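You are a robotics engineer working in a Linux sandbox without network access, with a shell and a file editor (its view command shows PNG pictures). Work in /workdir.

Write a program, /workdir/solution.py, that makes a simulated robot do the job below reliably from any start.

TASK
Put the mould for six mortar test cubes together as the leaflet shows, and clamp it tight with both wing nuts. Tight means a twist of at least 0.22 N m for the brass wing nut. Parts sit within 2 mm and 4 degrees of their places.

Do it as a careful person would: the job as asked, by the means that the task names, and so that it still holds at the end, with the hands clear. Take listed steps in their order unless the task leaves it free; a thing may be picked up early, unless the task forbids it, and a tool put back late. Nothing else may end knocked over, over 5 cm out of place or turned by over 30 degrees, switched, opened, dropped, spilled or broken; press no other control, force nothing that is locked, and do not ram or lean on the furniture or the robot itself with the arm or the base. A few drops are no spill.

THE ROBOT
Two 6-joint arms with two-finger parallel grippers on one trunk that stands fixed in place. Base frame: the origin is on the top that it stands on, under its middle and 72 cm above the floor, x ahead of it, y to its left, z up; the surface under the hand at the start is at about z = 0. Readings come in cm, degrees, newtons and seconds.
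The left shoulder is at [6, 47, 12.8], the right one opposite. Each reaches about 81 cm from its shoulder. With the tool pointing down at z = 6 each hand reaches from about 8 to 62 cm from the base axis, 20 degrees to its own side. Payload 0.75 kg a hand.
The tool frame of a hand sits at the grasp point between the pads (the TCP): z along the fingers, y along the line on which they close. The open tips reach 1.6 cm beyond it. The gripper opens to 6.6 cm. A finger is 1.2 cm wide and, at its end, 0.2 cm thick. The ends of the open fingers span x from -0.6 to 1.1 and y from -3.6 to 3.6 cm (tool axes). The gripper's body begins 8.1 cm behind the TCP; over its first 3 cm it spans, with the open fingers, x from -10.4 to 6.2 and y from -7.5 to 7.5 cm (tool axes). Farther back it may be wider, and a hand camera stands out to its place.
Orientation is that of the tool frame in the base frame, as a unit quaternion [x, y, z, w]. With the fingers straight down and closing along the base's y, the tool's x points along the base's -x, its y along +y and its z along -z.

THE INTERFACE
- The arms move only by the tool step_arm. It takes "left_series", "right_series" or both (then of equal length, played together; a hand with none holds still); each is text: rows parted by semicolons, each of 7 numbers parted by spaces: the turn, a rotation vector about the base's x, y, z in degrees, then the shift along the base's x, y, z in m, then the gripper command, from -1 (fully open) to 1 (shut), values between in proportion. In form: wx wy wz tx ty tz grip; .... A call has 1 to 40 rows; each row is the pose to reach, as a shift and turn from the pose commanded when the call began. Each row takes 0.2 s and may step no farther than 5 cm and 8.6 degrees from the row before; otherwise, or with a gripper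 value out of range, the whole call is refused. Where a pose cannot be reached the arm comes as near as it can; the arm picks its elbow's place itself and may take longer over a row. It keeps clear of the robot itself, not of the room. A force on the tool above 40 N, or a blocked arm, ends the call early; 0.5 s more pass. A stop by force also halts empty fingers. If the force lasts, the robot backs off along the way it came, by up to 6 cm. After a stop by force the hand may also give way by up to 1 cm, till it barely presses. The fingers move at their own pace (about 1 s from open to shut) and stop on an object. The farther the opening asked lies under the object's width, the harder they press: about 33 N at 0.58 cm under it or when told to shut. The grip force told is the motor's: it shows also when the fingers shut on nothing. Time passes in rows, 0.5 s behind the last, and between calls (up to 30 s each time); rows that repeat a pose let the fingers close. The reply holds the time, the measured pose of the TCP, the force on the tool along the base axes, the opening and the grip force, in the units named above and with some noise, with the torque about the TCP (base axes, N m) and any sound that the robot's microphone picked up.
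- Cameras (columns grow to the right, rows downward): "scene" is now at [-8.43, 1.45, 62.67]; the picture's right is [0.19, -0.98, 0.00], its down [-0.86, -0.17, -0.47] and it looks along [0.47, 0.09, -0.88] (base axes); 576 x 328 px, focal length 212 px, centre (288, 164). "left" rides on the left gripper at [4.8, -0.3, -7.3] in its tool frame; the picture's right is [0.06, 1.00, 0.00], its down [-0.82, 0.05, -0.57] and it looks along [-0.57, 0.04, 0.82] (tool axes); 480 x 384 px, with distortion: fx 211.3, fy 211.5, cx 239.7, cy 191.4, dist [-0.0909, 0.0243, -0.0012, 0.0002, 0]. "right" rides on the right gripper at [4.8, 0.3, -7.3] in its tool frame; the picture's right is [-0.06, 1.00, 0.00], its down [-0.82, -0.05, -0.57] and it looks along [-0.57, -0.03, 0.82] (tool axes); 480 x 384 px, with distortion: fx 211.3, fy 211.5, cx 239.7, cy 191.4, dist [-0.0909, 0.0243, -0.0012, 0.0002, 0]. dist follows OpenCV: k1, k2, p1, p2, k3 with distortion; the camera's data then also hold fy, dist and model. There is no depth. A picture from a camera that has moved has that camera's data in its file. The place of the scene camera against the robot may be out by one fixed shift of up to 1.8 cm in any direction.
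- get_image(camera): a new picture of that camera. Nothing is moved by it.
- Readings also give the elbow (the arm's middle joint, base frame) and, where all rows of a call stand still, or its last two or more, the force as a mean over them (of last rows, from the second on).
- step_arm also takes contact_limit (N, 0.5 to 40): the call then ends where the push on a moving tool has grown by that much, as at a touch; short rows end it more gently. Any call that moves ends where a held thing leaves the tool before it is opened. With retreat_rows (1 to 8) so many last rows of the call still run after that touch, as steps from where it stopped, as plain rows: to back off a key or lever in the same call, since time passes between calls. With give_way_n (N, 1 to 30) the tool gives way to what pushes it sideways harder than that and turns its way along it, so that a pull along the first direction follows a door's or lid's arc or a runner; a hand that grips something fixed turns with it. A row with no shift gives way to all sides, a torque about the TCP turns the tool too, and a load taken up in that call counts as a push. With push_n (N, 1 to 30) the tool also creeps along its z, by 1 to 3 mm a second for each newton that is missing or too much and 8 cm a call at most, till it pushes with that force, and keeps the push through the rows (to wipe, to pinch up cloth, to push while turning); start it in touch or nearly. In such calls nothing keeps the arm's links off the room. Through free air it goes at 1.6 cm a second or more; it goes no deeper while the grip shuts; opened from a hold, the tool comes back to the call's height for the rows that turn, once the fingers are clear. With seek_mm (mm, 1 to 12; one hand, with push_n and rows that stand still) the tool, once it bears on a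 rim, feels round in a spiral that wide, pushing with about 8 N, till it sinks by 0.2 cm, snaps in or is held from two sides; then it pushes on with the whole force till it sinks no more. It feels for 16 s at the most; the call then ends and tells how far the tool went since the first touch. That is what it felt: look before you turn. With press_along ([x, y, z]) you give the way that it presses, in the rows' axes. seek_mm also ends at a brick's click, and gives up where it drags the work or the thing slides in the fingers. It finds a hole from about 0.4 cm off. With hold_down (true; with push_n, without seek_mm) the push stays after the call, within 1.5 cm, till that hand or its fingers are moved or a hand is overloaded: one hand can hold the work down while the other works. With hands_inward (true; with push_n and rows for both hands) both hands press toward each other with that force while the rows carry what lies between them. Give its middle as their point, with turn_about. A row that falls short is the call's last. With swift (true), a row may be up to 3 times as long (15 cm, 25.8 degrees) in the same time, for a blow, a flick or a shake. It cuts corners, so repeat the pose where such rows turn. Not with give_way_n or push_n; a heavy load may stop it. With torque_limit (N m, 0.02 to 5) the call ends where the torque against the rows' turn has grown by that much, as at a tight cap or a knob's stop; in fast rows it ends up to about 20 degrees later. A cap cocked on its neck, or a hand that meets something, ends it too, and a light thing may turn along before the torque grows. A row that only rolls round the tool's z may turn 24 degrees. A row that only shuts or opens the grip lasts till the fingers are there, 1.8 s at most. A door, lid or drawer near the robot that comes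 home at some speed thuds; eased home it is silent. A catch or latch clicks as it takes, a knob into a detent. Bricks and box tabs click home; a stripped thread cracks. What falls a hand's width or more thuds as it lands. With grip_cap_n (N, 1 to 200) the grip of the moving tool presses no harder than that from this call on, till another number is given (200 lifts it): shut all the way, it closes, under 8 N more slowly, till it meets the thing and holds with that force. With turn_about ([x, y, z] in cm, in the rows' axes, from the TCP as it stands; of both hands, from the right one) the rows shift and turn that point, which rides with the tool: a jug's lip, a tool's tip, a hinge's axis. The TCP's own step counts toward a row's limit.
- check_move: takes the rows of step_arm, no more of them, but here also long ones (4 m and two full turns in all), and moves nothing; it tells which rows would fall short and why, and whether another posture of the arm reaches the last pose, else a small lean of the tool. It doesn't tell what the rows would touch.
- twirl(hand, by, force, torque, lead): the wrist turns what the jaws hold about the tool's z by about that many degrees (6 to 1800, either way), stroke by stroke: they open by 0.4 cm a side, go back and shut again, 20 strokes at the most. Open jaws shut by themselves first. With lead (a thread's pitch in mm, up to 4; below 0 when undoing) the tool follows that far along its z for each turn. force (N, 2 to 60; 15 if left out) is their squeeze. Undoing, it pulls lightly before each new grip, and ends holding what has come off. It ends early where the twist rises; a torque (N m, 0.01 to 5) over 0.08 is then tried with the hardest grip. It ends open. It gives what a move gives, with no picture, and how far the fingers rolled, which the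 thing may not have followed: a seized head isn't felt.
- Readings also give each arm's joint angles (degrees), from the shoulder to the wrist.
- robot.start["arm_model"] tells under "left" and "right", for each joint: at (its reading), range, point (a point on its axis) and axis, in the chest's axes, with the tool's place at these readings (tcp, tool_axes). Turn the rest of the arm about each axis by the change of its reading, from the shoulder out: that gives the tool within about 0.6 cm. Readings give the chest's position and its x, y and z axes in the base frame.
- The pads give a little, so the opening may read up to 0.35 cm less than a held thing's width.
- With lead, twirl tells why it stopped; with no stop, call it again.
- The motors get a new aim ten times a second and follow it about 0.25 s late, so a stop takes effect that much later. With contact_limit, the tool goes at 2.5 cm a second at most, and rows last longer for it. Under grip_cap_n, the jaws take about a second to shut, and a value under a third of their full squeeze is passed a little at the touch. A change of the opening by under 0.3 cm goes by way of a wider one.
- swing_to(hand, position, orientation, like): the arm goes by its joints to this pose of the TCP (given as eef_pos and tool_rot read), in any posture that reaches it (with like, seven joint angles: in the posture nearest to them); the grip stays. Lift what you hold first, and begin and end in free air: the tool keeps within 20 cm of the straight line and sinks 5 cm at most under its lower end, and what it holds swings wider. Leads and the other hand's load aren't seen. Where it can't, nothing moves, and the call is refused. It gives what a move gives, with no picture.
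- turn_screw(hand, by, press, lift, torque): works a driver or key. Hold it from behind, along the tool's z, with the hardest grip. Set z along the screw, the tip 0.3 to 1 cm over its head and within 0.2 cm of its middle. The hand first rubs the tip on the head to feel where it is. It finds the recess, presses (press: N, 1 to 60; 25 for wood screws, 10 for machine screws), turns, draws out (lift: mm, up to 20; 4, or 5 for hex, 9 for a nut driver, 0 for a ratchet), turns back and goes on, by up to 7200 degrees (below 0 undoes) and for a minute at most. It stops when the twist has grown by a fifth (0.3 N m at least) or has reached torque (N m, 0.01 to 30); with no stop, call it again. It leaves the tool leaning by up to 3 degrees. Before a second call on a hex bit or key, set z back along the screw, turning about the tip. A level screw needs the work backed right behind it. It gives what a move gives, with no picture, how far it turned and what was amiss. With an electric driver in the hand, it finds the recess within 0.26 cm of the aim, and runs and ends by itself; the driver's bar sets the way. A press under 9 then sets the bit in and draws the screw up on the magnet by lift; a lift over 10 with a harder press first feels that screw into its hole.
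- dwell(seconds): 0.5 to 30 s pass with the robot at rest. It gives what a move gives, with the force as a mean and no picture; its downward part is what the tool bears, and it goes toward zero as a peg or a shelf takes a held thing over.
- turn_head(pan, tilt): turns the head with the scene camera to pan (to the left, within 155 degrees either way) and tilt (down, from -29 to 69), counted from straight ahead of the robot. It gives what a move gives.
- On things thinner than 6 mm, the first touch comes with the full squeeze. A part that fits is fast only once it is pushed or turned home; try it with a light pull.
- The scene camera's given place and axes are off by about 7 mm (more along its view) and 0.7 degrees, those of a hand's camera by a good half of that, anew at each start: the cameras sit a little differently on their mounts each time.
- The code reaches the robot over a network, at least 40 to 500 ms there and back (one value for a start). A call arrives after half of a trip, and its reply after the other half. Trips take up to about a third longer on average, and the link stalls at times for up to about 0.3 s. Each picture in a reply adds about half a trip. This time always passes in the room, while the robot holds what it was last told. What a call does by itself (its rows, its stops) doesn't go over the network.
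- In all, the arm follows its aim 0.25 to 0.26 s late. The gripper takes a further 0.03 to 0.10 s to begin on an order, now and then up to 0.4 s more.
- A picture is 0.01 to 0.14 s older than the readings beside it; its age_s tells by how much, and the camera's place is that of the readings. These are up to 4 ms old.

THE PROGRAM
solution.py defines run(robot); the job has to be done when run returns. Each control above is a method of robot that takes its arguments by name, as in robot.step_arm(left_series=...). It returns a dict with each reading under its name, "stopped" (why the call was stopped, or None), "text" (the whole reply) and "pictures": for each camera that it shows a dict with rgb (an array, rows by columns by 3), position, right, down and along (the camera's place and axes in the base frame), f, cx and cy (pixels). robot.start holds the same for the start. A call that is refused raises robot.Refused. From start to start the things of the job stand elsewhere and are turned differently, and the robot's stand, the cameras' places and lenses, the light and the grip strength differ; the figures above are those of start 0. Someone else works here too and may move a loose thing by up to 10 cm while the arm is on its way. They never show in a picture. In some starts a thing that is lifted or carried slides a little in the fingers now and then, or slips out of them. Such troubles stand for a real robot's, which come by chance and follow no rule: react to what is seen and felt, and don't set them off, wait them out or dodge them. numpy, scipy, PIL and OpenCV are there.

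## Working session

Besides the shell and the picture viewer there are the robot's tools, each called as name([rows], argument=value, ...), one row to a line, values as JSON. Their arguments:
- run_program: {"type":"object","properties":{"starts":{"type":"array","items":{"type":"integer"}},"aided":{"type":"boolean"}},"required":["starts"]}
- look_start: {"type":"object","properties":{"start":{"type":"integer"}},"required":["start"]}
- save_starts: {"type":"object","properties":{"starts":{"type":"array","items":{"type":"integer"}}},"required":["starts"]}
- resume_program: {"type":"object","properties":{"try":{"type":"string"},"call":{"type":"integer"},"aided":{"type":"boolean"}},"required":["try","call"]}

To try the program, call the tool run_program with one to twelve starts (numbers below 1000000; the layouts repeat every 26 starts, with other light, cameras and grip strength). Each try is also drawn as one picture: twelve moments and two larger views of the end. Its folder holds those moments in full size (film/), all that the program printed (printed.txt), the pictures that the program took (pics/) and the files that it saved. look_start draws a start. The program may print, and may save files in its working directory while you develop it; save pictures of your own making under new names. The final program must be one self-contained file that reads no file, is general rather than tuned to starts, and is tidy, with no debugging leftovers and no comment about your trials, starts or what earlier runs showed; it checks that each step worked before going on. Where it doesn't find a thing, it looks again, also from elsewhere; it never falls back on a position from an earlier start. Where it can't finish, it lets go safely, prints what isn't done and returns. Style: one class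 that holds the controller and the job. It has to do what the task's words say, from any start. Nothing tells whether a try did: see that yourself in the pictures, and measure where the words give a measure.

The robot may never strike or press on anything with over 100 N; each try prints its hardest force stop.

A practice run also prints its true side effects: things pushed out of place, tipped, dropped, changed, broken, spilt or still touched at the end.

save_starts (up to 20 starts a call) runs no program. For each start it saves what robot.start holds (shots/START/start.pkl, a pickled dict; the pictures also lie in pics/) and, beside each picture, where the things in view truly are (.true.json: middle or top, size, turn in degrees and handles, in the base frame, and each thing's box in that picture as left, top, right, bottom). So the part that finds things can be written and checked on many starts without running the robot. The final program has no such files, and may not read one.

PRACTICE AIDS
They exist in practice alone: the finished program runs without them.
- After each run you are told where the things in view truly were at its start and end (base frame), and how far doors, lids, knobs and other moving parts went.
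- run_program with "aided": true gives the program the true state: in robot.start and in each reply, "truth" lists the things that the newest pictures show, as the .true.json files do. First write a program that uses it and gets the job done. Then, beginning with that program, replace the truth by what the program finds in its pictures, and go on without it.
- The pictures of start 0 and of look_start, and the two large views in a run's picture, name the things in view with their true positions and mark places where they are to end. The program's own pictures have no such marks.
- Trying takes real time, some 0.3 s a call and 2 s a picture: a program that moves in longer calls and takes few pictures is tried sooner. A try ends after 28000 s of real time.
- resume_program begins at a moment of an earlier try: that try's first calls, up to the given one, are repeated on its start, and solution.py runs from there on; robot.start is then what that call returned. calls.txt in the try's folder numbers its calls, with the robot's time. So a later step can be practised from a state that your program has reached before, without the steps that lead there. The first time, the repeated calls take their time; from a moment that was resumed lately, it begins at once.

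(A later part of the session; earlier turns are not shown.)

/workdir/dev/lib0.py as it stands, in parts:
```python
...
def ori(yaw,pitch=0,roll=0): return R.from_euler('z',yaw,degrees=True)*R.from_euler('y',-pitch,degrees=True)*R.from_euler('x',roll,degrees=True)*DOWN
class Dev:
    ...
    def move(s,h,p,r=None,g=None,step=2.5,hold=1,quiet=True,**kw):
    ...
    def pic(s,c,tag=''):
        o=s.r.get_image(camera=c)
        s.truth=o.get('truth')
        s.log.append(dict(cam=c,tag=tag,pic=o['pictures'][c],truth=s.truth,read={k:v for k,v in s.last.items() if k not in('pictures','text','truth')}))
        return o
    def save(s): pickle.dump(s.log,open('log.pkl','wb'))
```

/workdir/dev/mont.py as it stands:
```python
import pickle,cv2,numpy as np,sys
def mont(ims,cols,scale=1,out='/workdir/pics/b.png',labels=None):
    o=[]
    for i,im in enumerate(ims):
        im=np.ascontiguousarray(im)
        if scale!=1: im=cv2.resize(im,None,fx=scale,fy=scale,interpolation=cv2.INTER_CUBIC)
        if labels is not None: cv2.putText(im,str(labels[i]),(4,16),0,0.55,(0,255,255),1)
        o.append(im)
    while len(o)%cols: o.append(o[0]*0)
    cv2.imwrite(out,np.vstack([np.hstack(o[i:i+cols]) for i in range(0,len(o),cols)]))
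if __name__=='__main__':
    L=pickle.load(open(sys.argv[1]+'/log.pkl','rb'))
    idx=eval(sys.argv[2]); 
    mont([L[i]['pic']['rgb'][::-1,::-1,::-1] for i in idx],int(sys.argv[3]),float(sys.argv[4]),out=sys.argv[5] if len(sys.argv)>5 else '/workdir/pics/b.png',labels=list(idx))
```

View /workdir/pics/a.png

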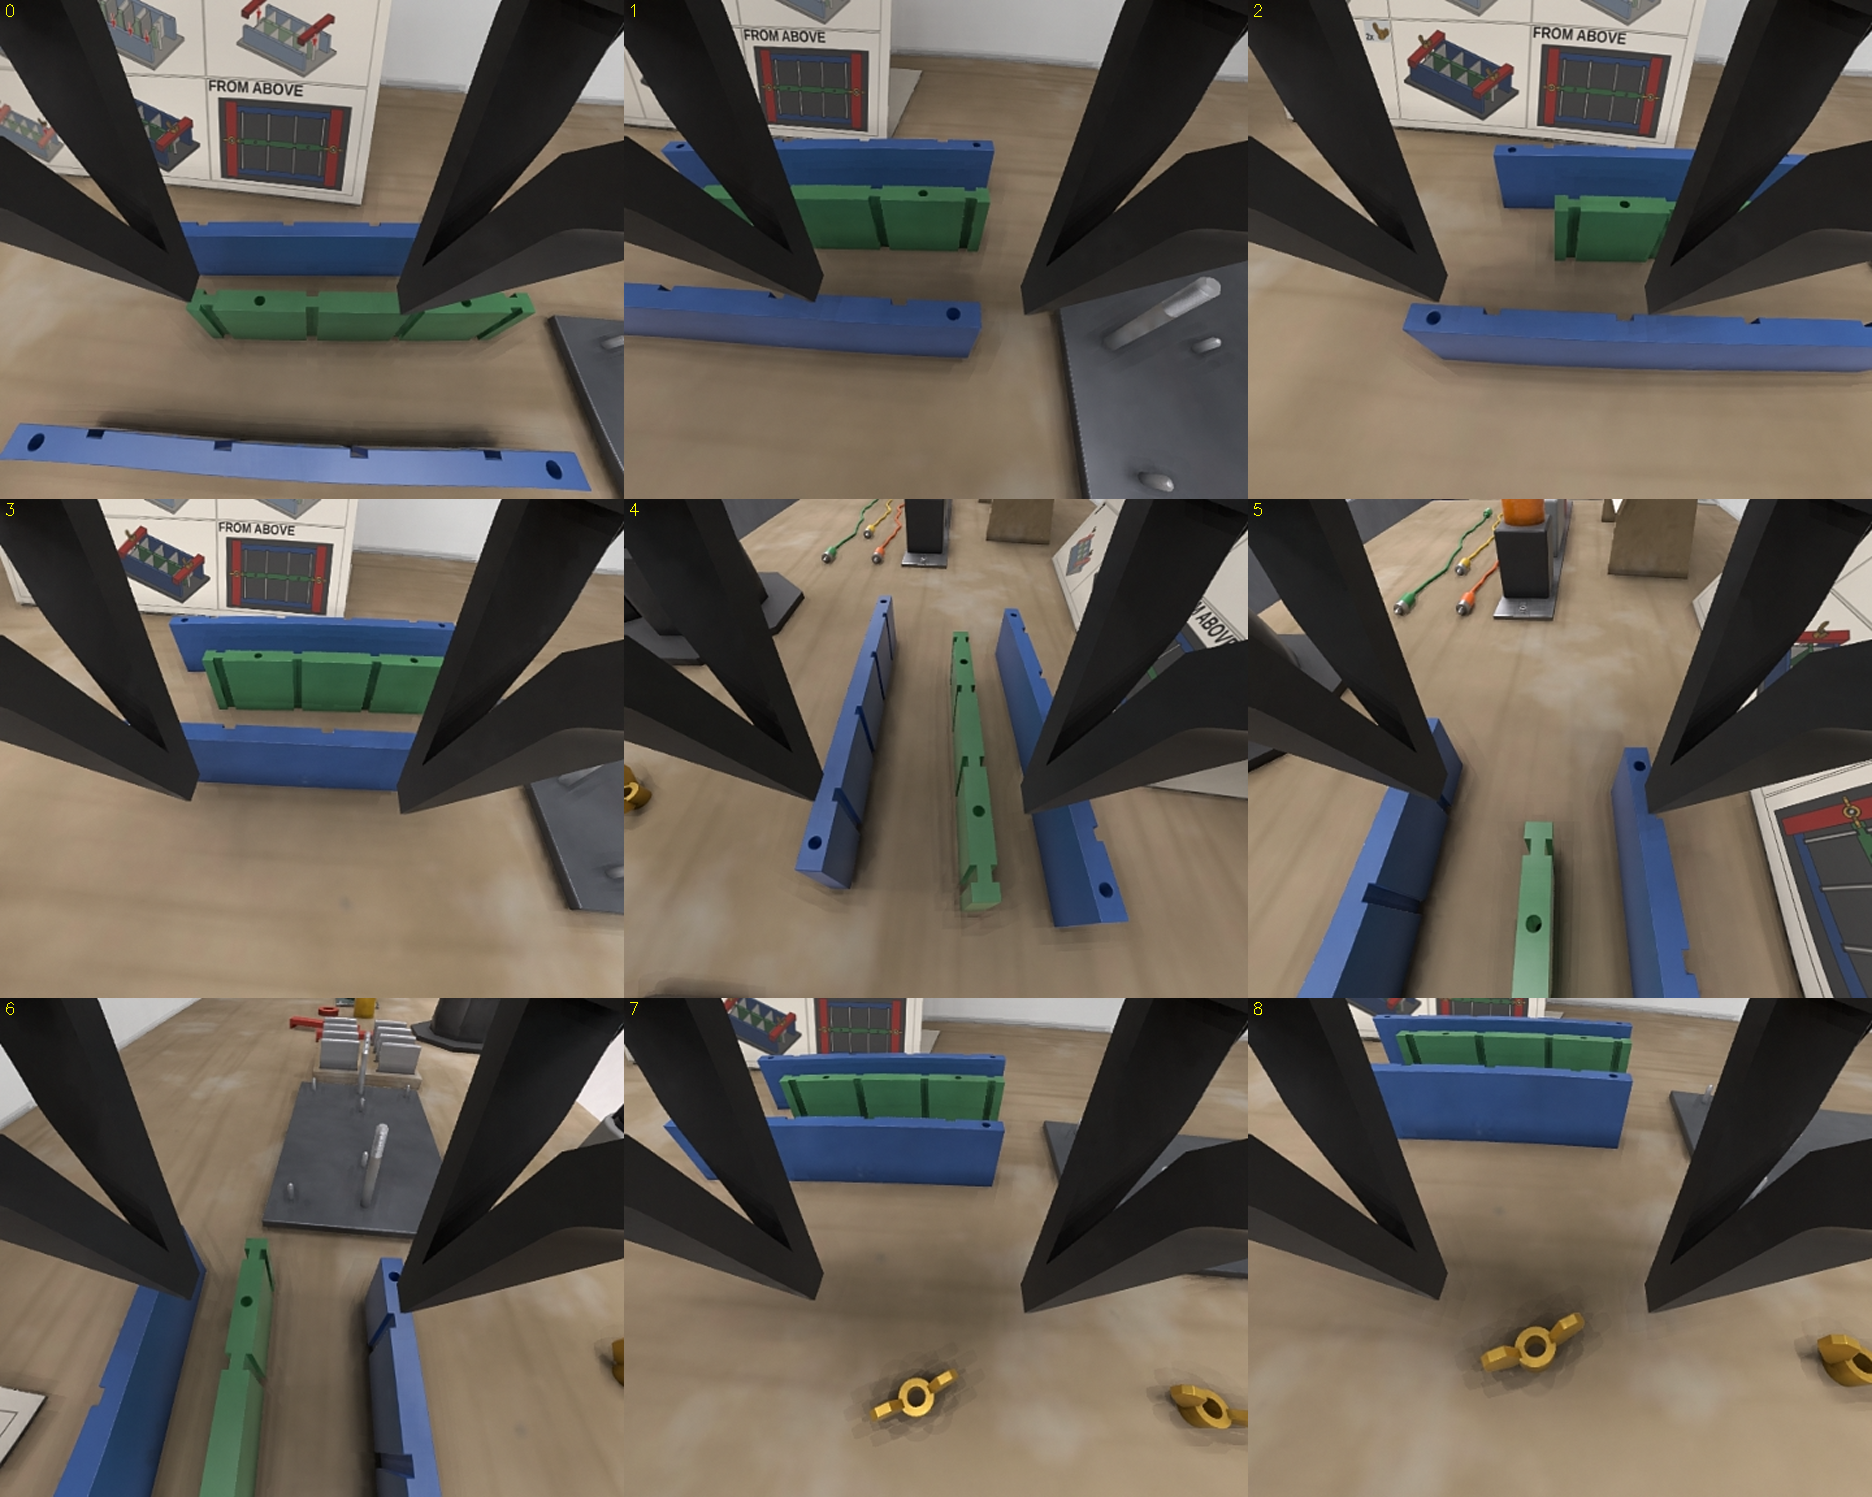

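View /workdir/pics/b.png

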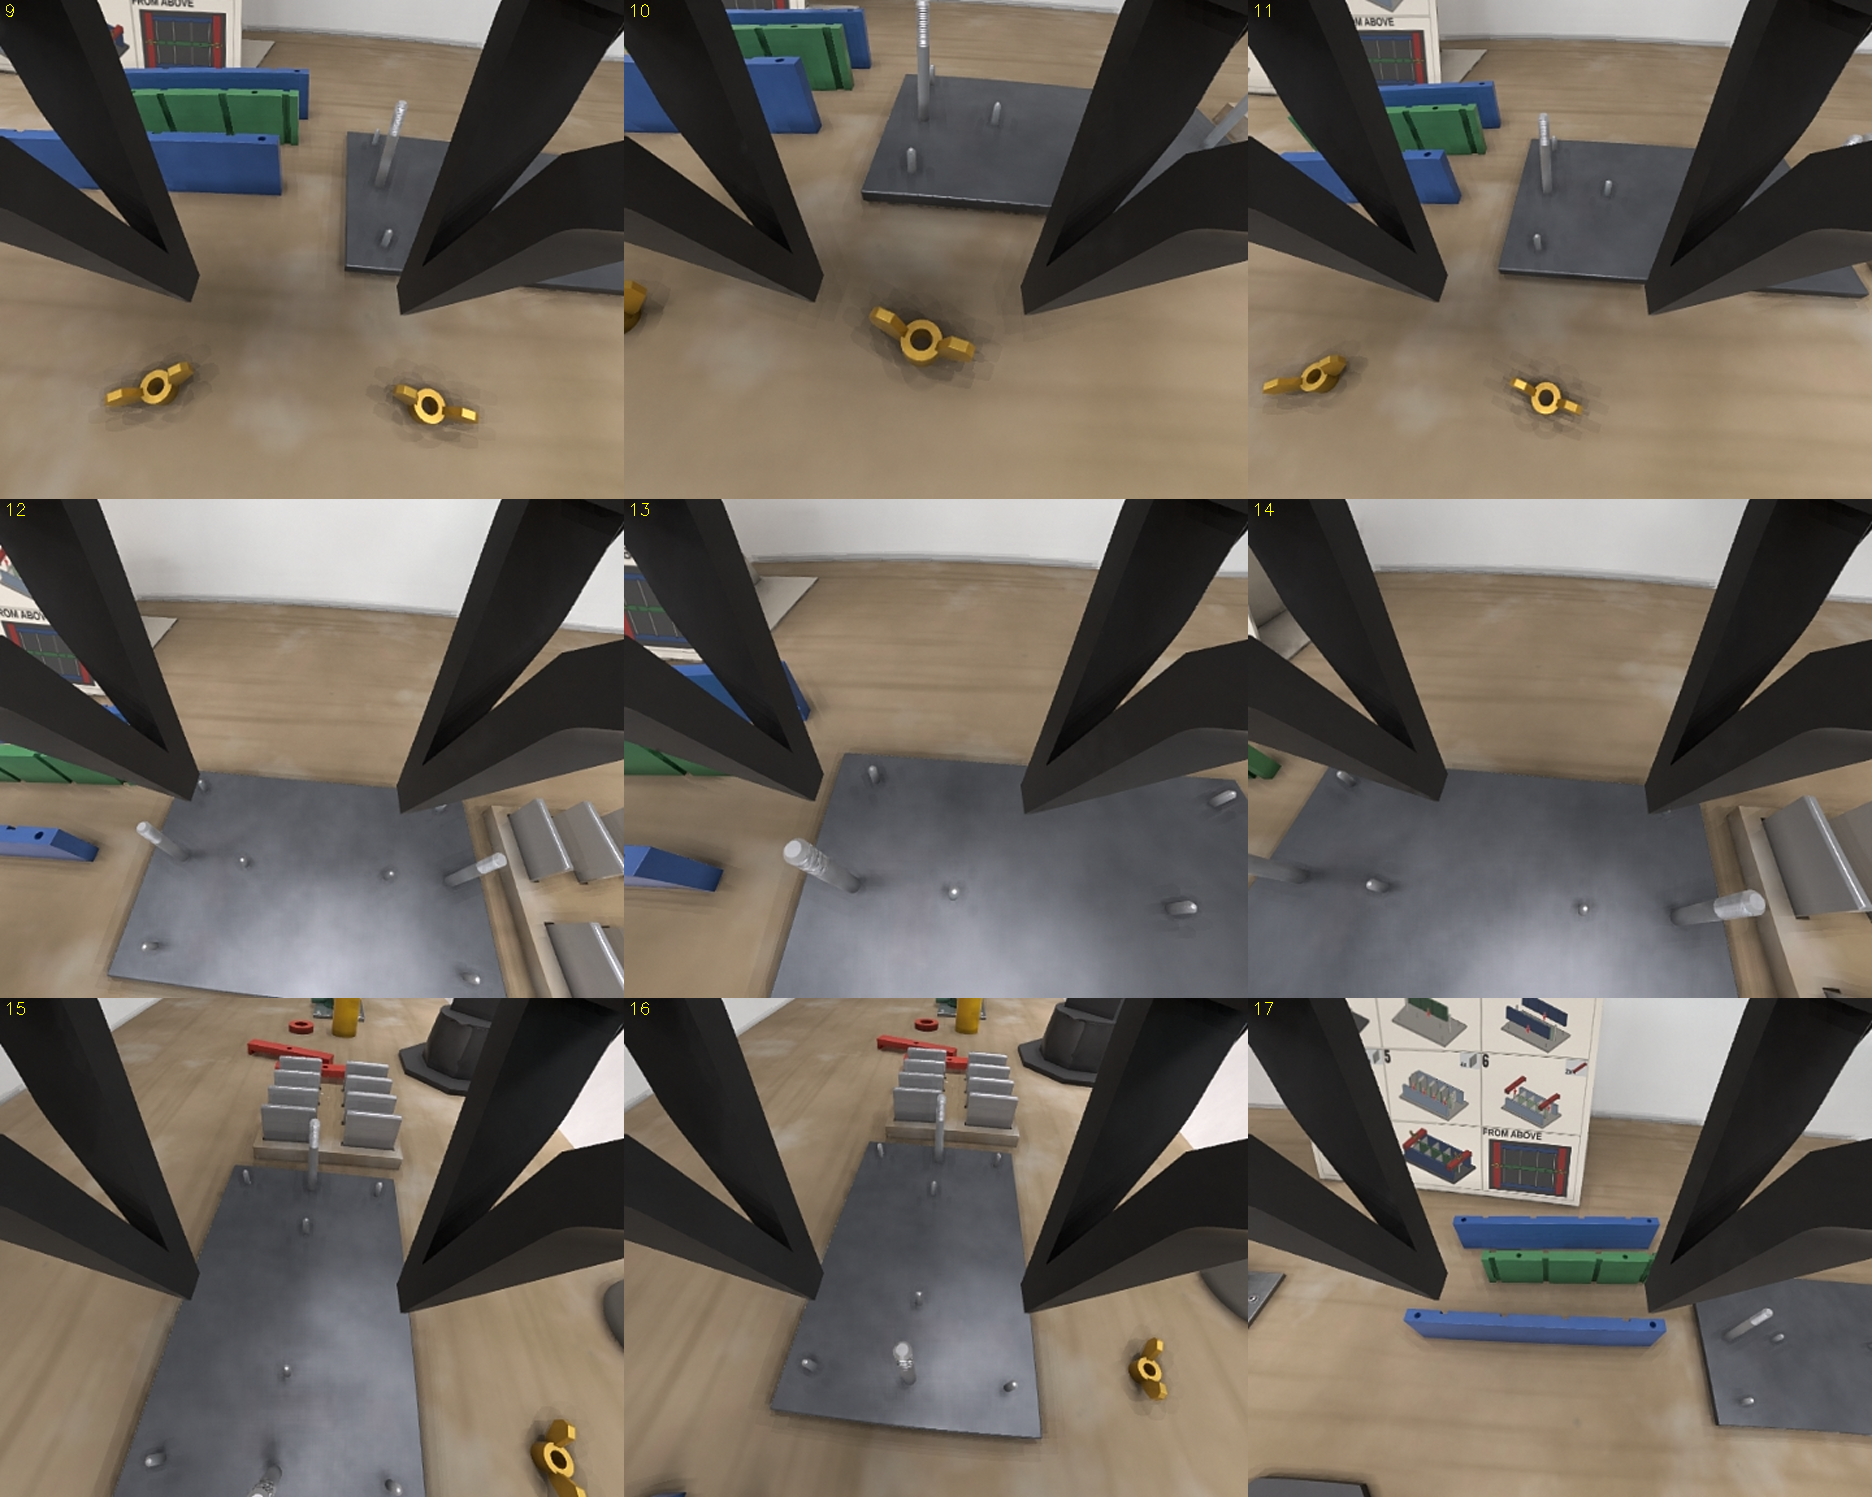

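View /workdir/pics/c.png

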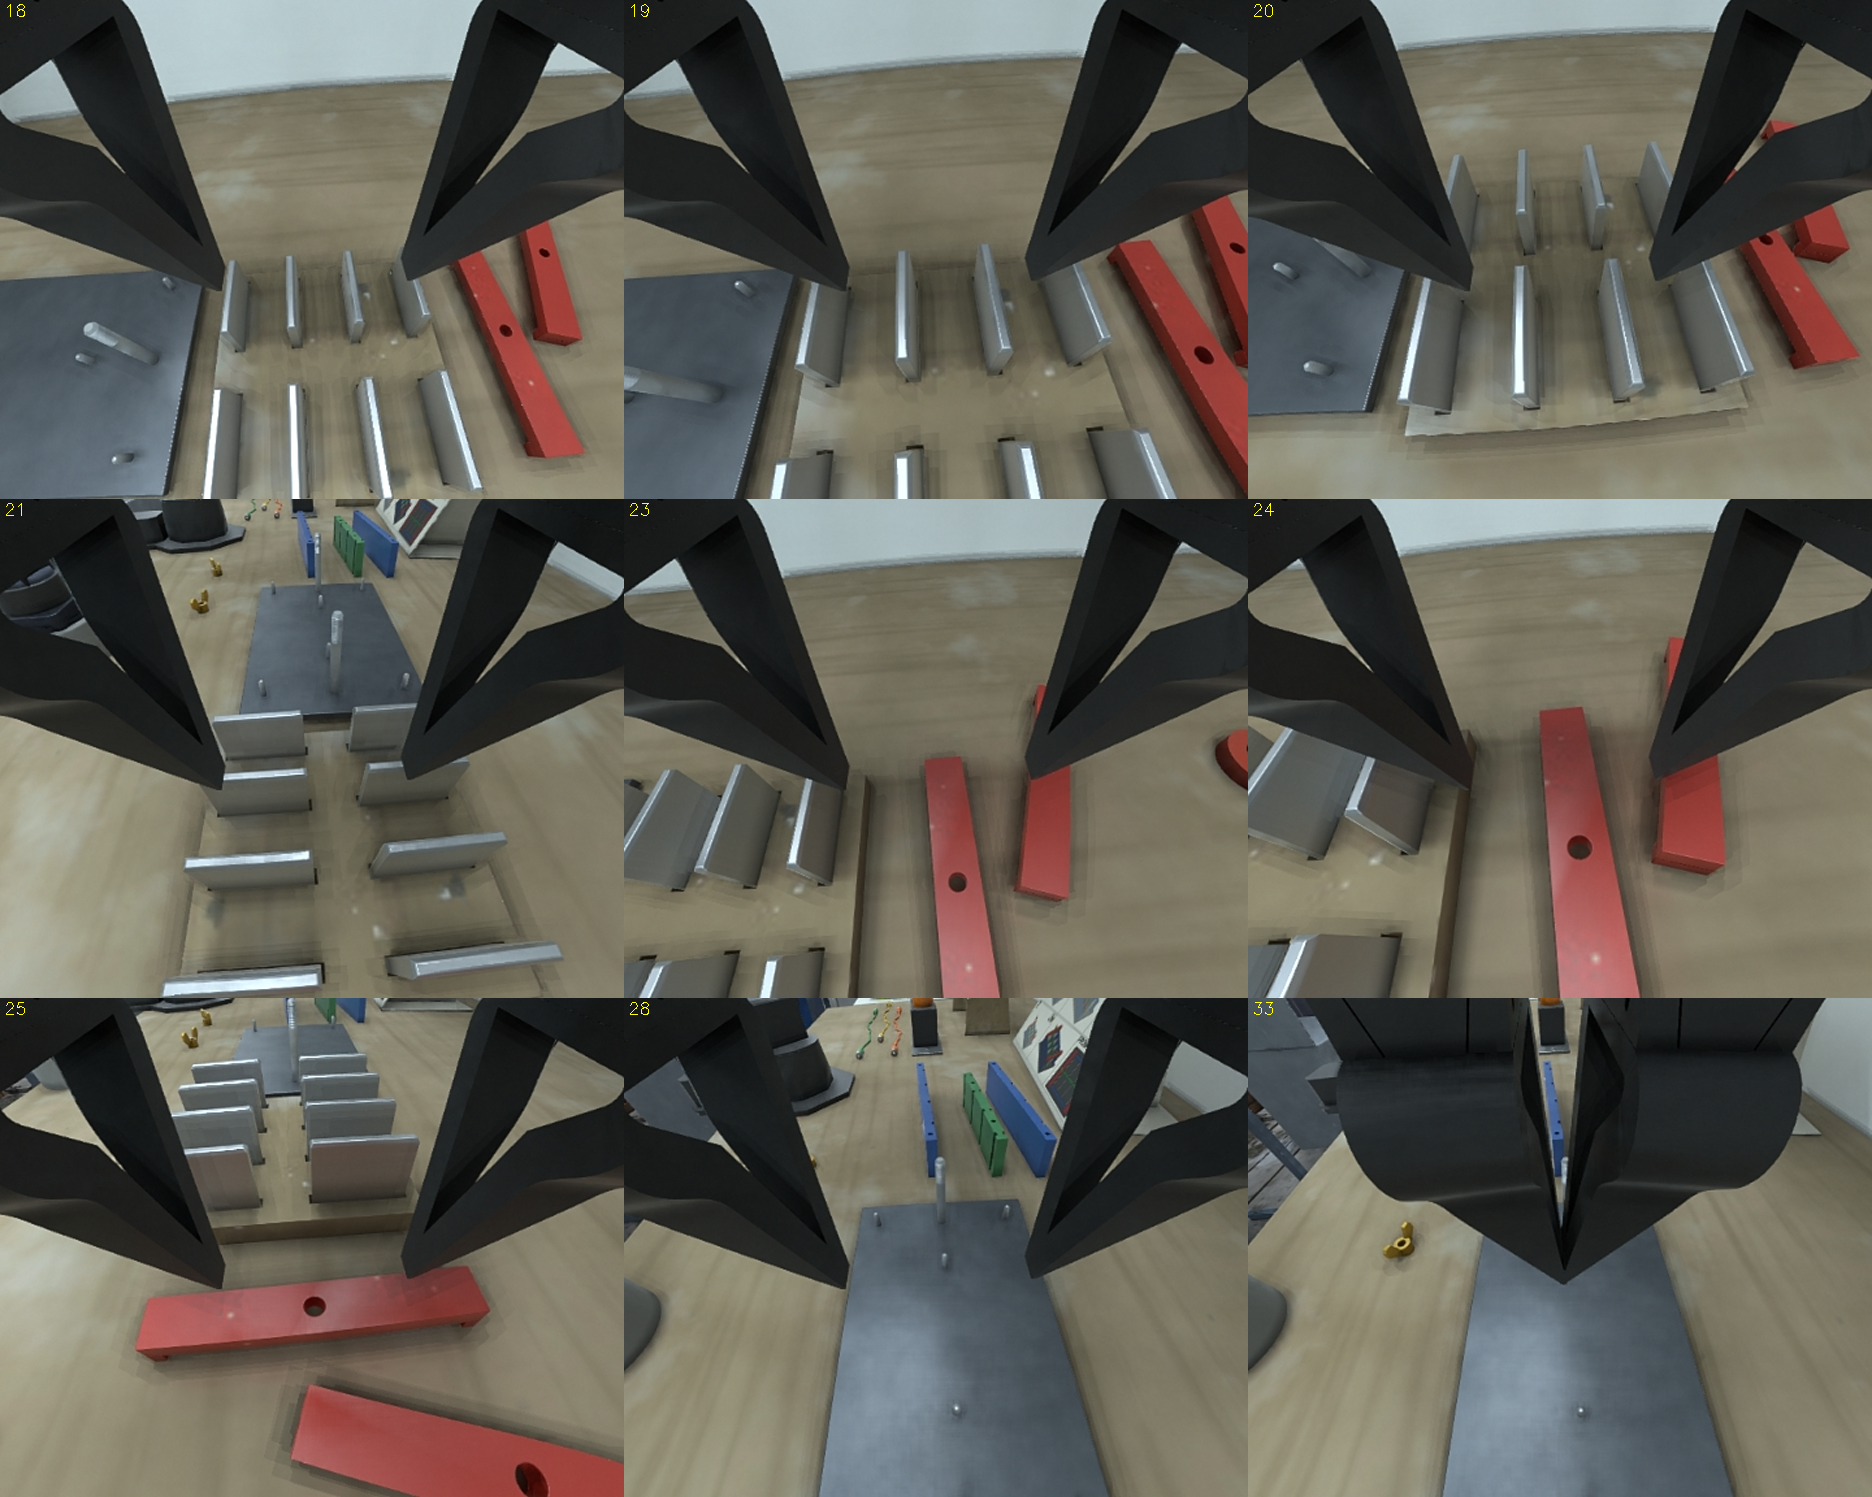

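```bash
cd /workdir
python3 - <<'EOF'
import pickle,cv2,numpy as np,sys
sys.path.insert(0,'dev')
from mont import mont
L=pickle.load(open('runs/005_start21/log.pkl','rb'))
def crop(i,x,y,w=40):
    im=L[i]['pic']['rgb'][::-1,::-1,::-1]
    x=int((x%624)/1.3);y=int((y%499)/1.3)
    x=min(max(x,w),480-w);y=min(max(y,w),384-w)
    return im[y-w:y+w,x-w:x+w]
cs=[crop(1,1200,315),crop(10,915,135),crop(10,922,340),crop(8,1830,1360),crop(15,555,1455),crop(4,980,870),crop(5,1535,860),crop(25,170,1330),crop(25,1+360,1170),crop(19,905,350),crop(21,420,960),crop(13,815,865)]
mont(cs,4,5.5,'pics/a.png')
EOF
```

```text
(no output)
```

View /workdir/pics/a.png

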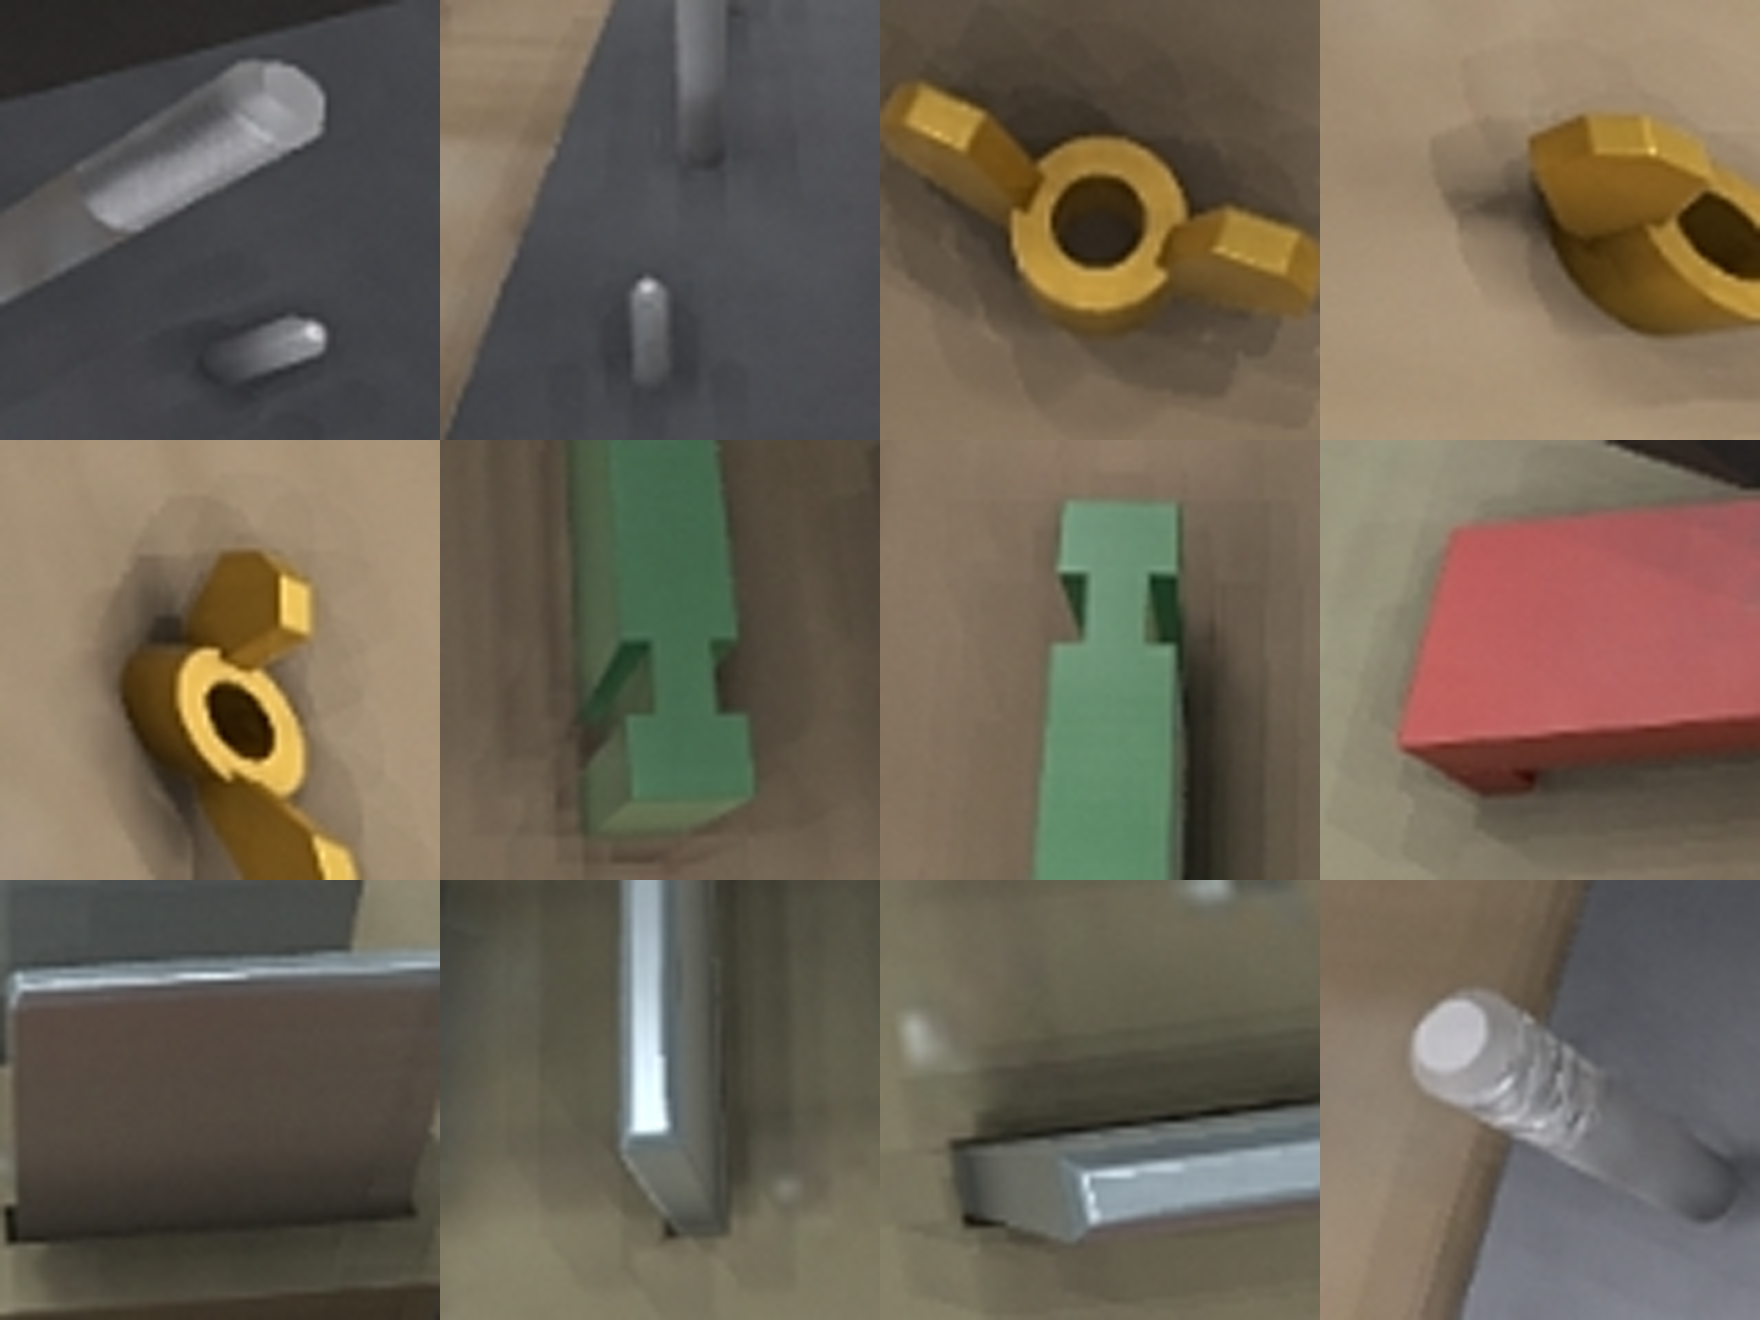

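```bash
cd /workdir; cat >> dev/lib0.py <<'EOF'
def rows_call(s,h,poses,**kw):
    p0,r0=s.cmd[h]
    rows=[np.r_[(r*r0.inv()).as_rotvec(degrees=True),(np.array(p)-p0)/100,s.g[h]] for p,r in poses]
    o=s.r.step_arm(**{h+'_series':';'.join(' '.join('%.6f'%v for v in r_) for r_ in rows)},**kw)
    s.cmd[h]=[np.array(poses[-1][0],float),poses[-1][1]]; s.last=o
    return o
Dev.rows=rows_call
def note(s,h,tag):
    o=s.last
    s.log.append(dict(cam=None,tag=tag,hand=h,cmd=(s.cmd[h][0].copy(),s.cmd[h][1].as_quat()),read={k:v for k,v in o.items() if k not in('pictures','text','truth')}))
Dev.note=note
EOF
cat > solution.py <<'EOF'
import sys; sys.path.insert(0,'/workdir/dev')
from lib0 import *
def run(robot):
    t0=time.time()
    d=Dev(robot)
    B=[t for t in d.truth if 'base' in t['name']][0]; b=np.array(B['centre'])*[1,1,0]
    pickle.dump(robot.start,open('start.pkl','wb'))
    d.move('right',[28,-25,22],ori(0))
    h='left'; r=ori(-90,10); p=b+[0,3,12]
    d.move(h,p,r); d.note(h,'arrive'); d.pic(h,'arrive')
    for k in range(2):
        d.last=robot.dwell(seconds=2); d.note(h,'dwell')
    for ax in range(3):
        e=np.eye(3)[ax]
        for v in (.1,.2,.3,.4,.6,.8,1.0,1.2,1.0,.8,.6,.4,.2,0,-.2,-.4,-.6,-.8,-.6,-.4,-.2,0):
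            d.rows(h,[(p+e*v,r)]*2); d.note(h,'step%d'%ax)
            if v in(.4,1.2,0,-.8): d.pic(h,'step%d'%ax)
    print('t',time.time()-t0)
    # wander over the plate with pictures
    rng=np.random.default_rng(0)
    for h,sg in(('left',1),('right',-1)):
        for k in range(14):
            yaw=-sg*rng.choice([90,60,30,0]); 
            q=b+[rng.uniform(-6,3),sg*rng.uniform(0,10),rng.uniform(11.5,17)]
            d.move(h,q,ori(yaw,rng.uniform(0,25))); d.note(h,'wander'); d.pic(h,'wander')
        d.move(h,[28,sg*25,22],ori(0))
    print('t',time.time()-t0)
    d.move('left',[30,14,20],ori(-90,45))
    for yaw in (0,45,90,135):
        d.move('right',[30,-5,18],ori(yaw),g=-1 if yaw<100 else 0.5); d.pic('left','hand')
    d.move('right',[30,-10,22],ori(0,30))
    for g in (-1,-.8,-.6,-.3,0,.3,.6,.8,1):
        d.move('right',[30,-10,22],ori(0,30),g=g,hold=5); d.pic('right','finger')
    d.save()
    print('t',time.time()-t0)
EOF
```

```text
(no output)
```

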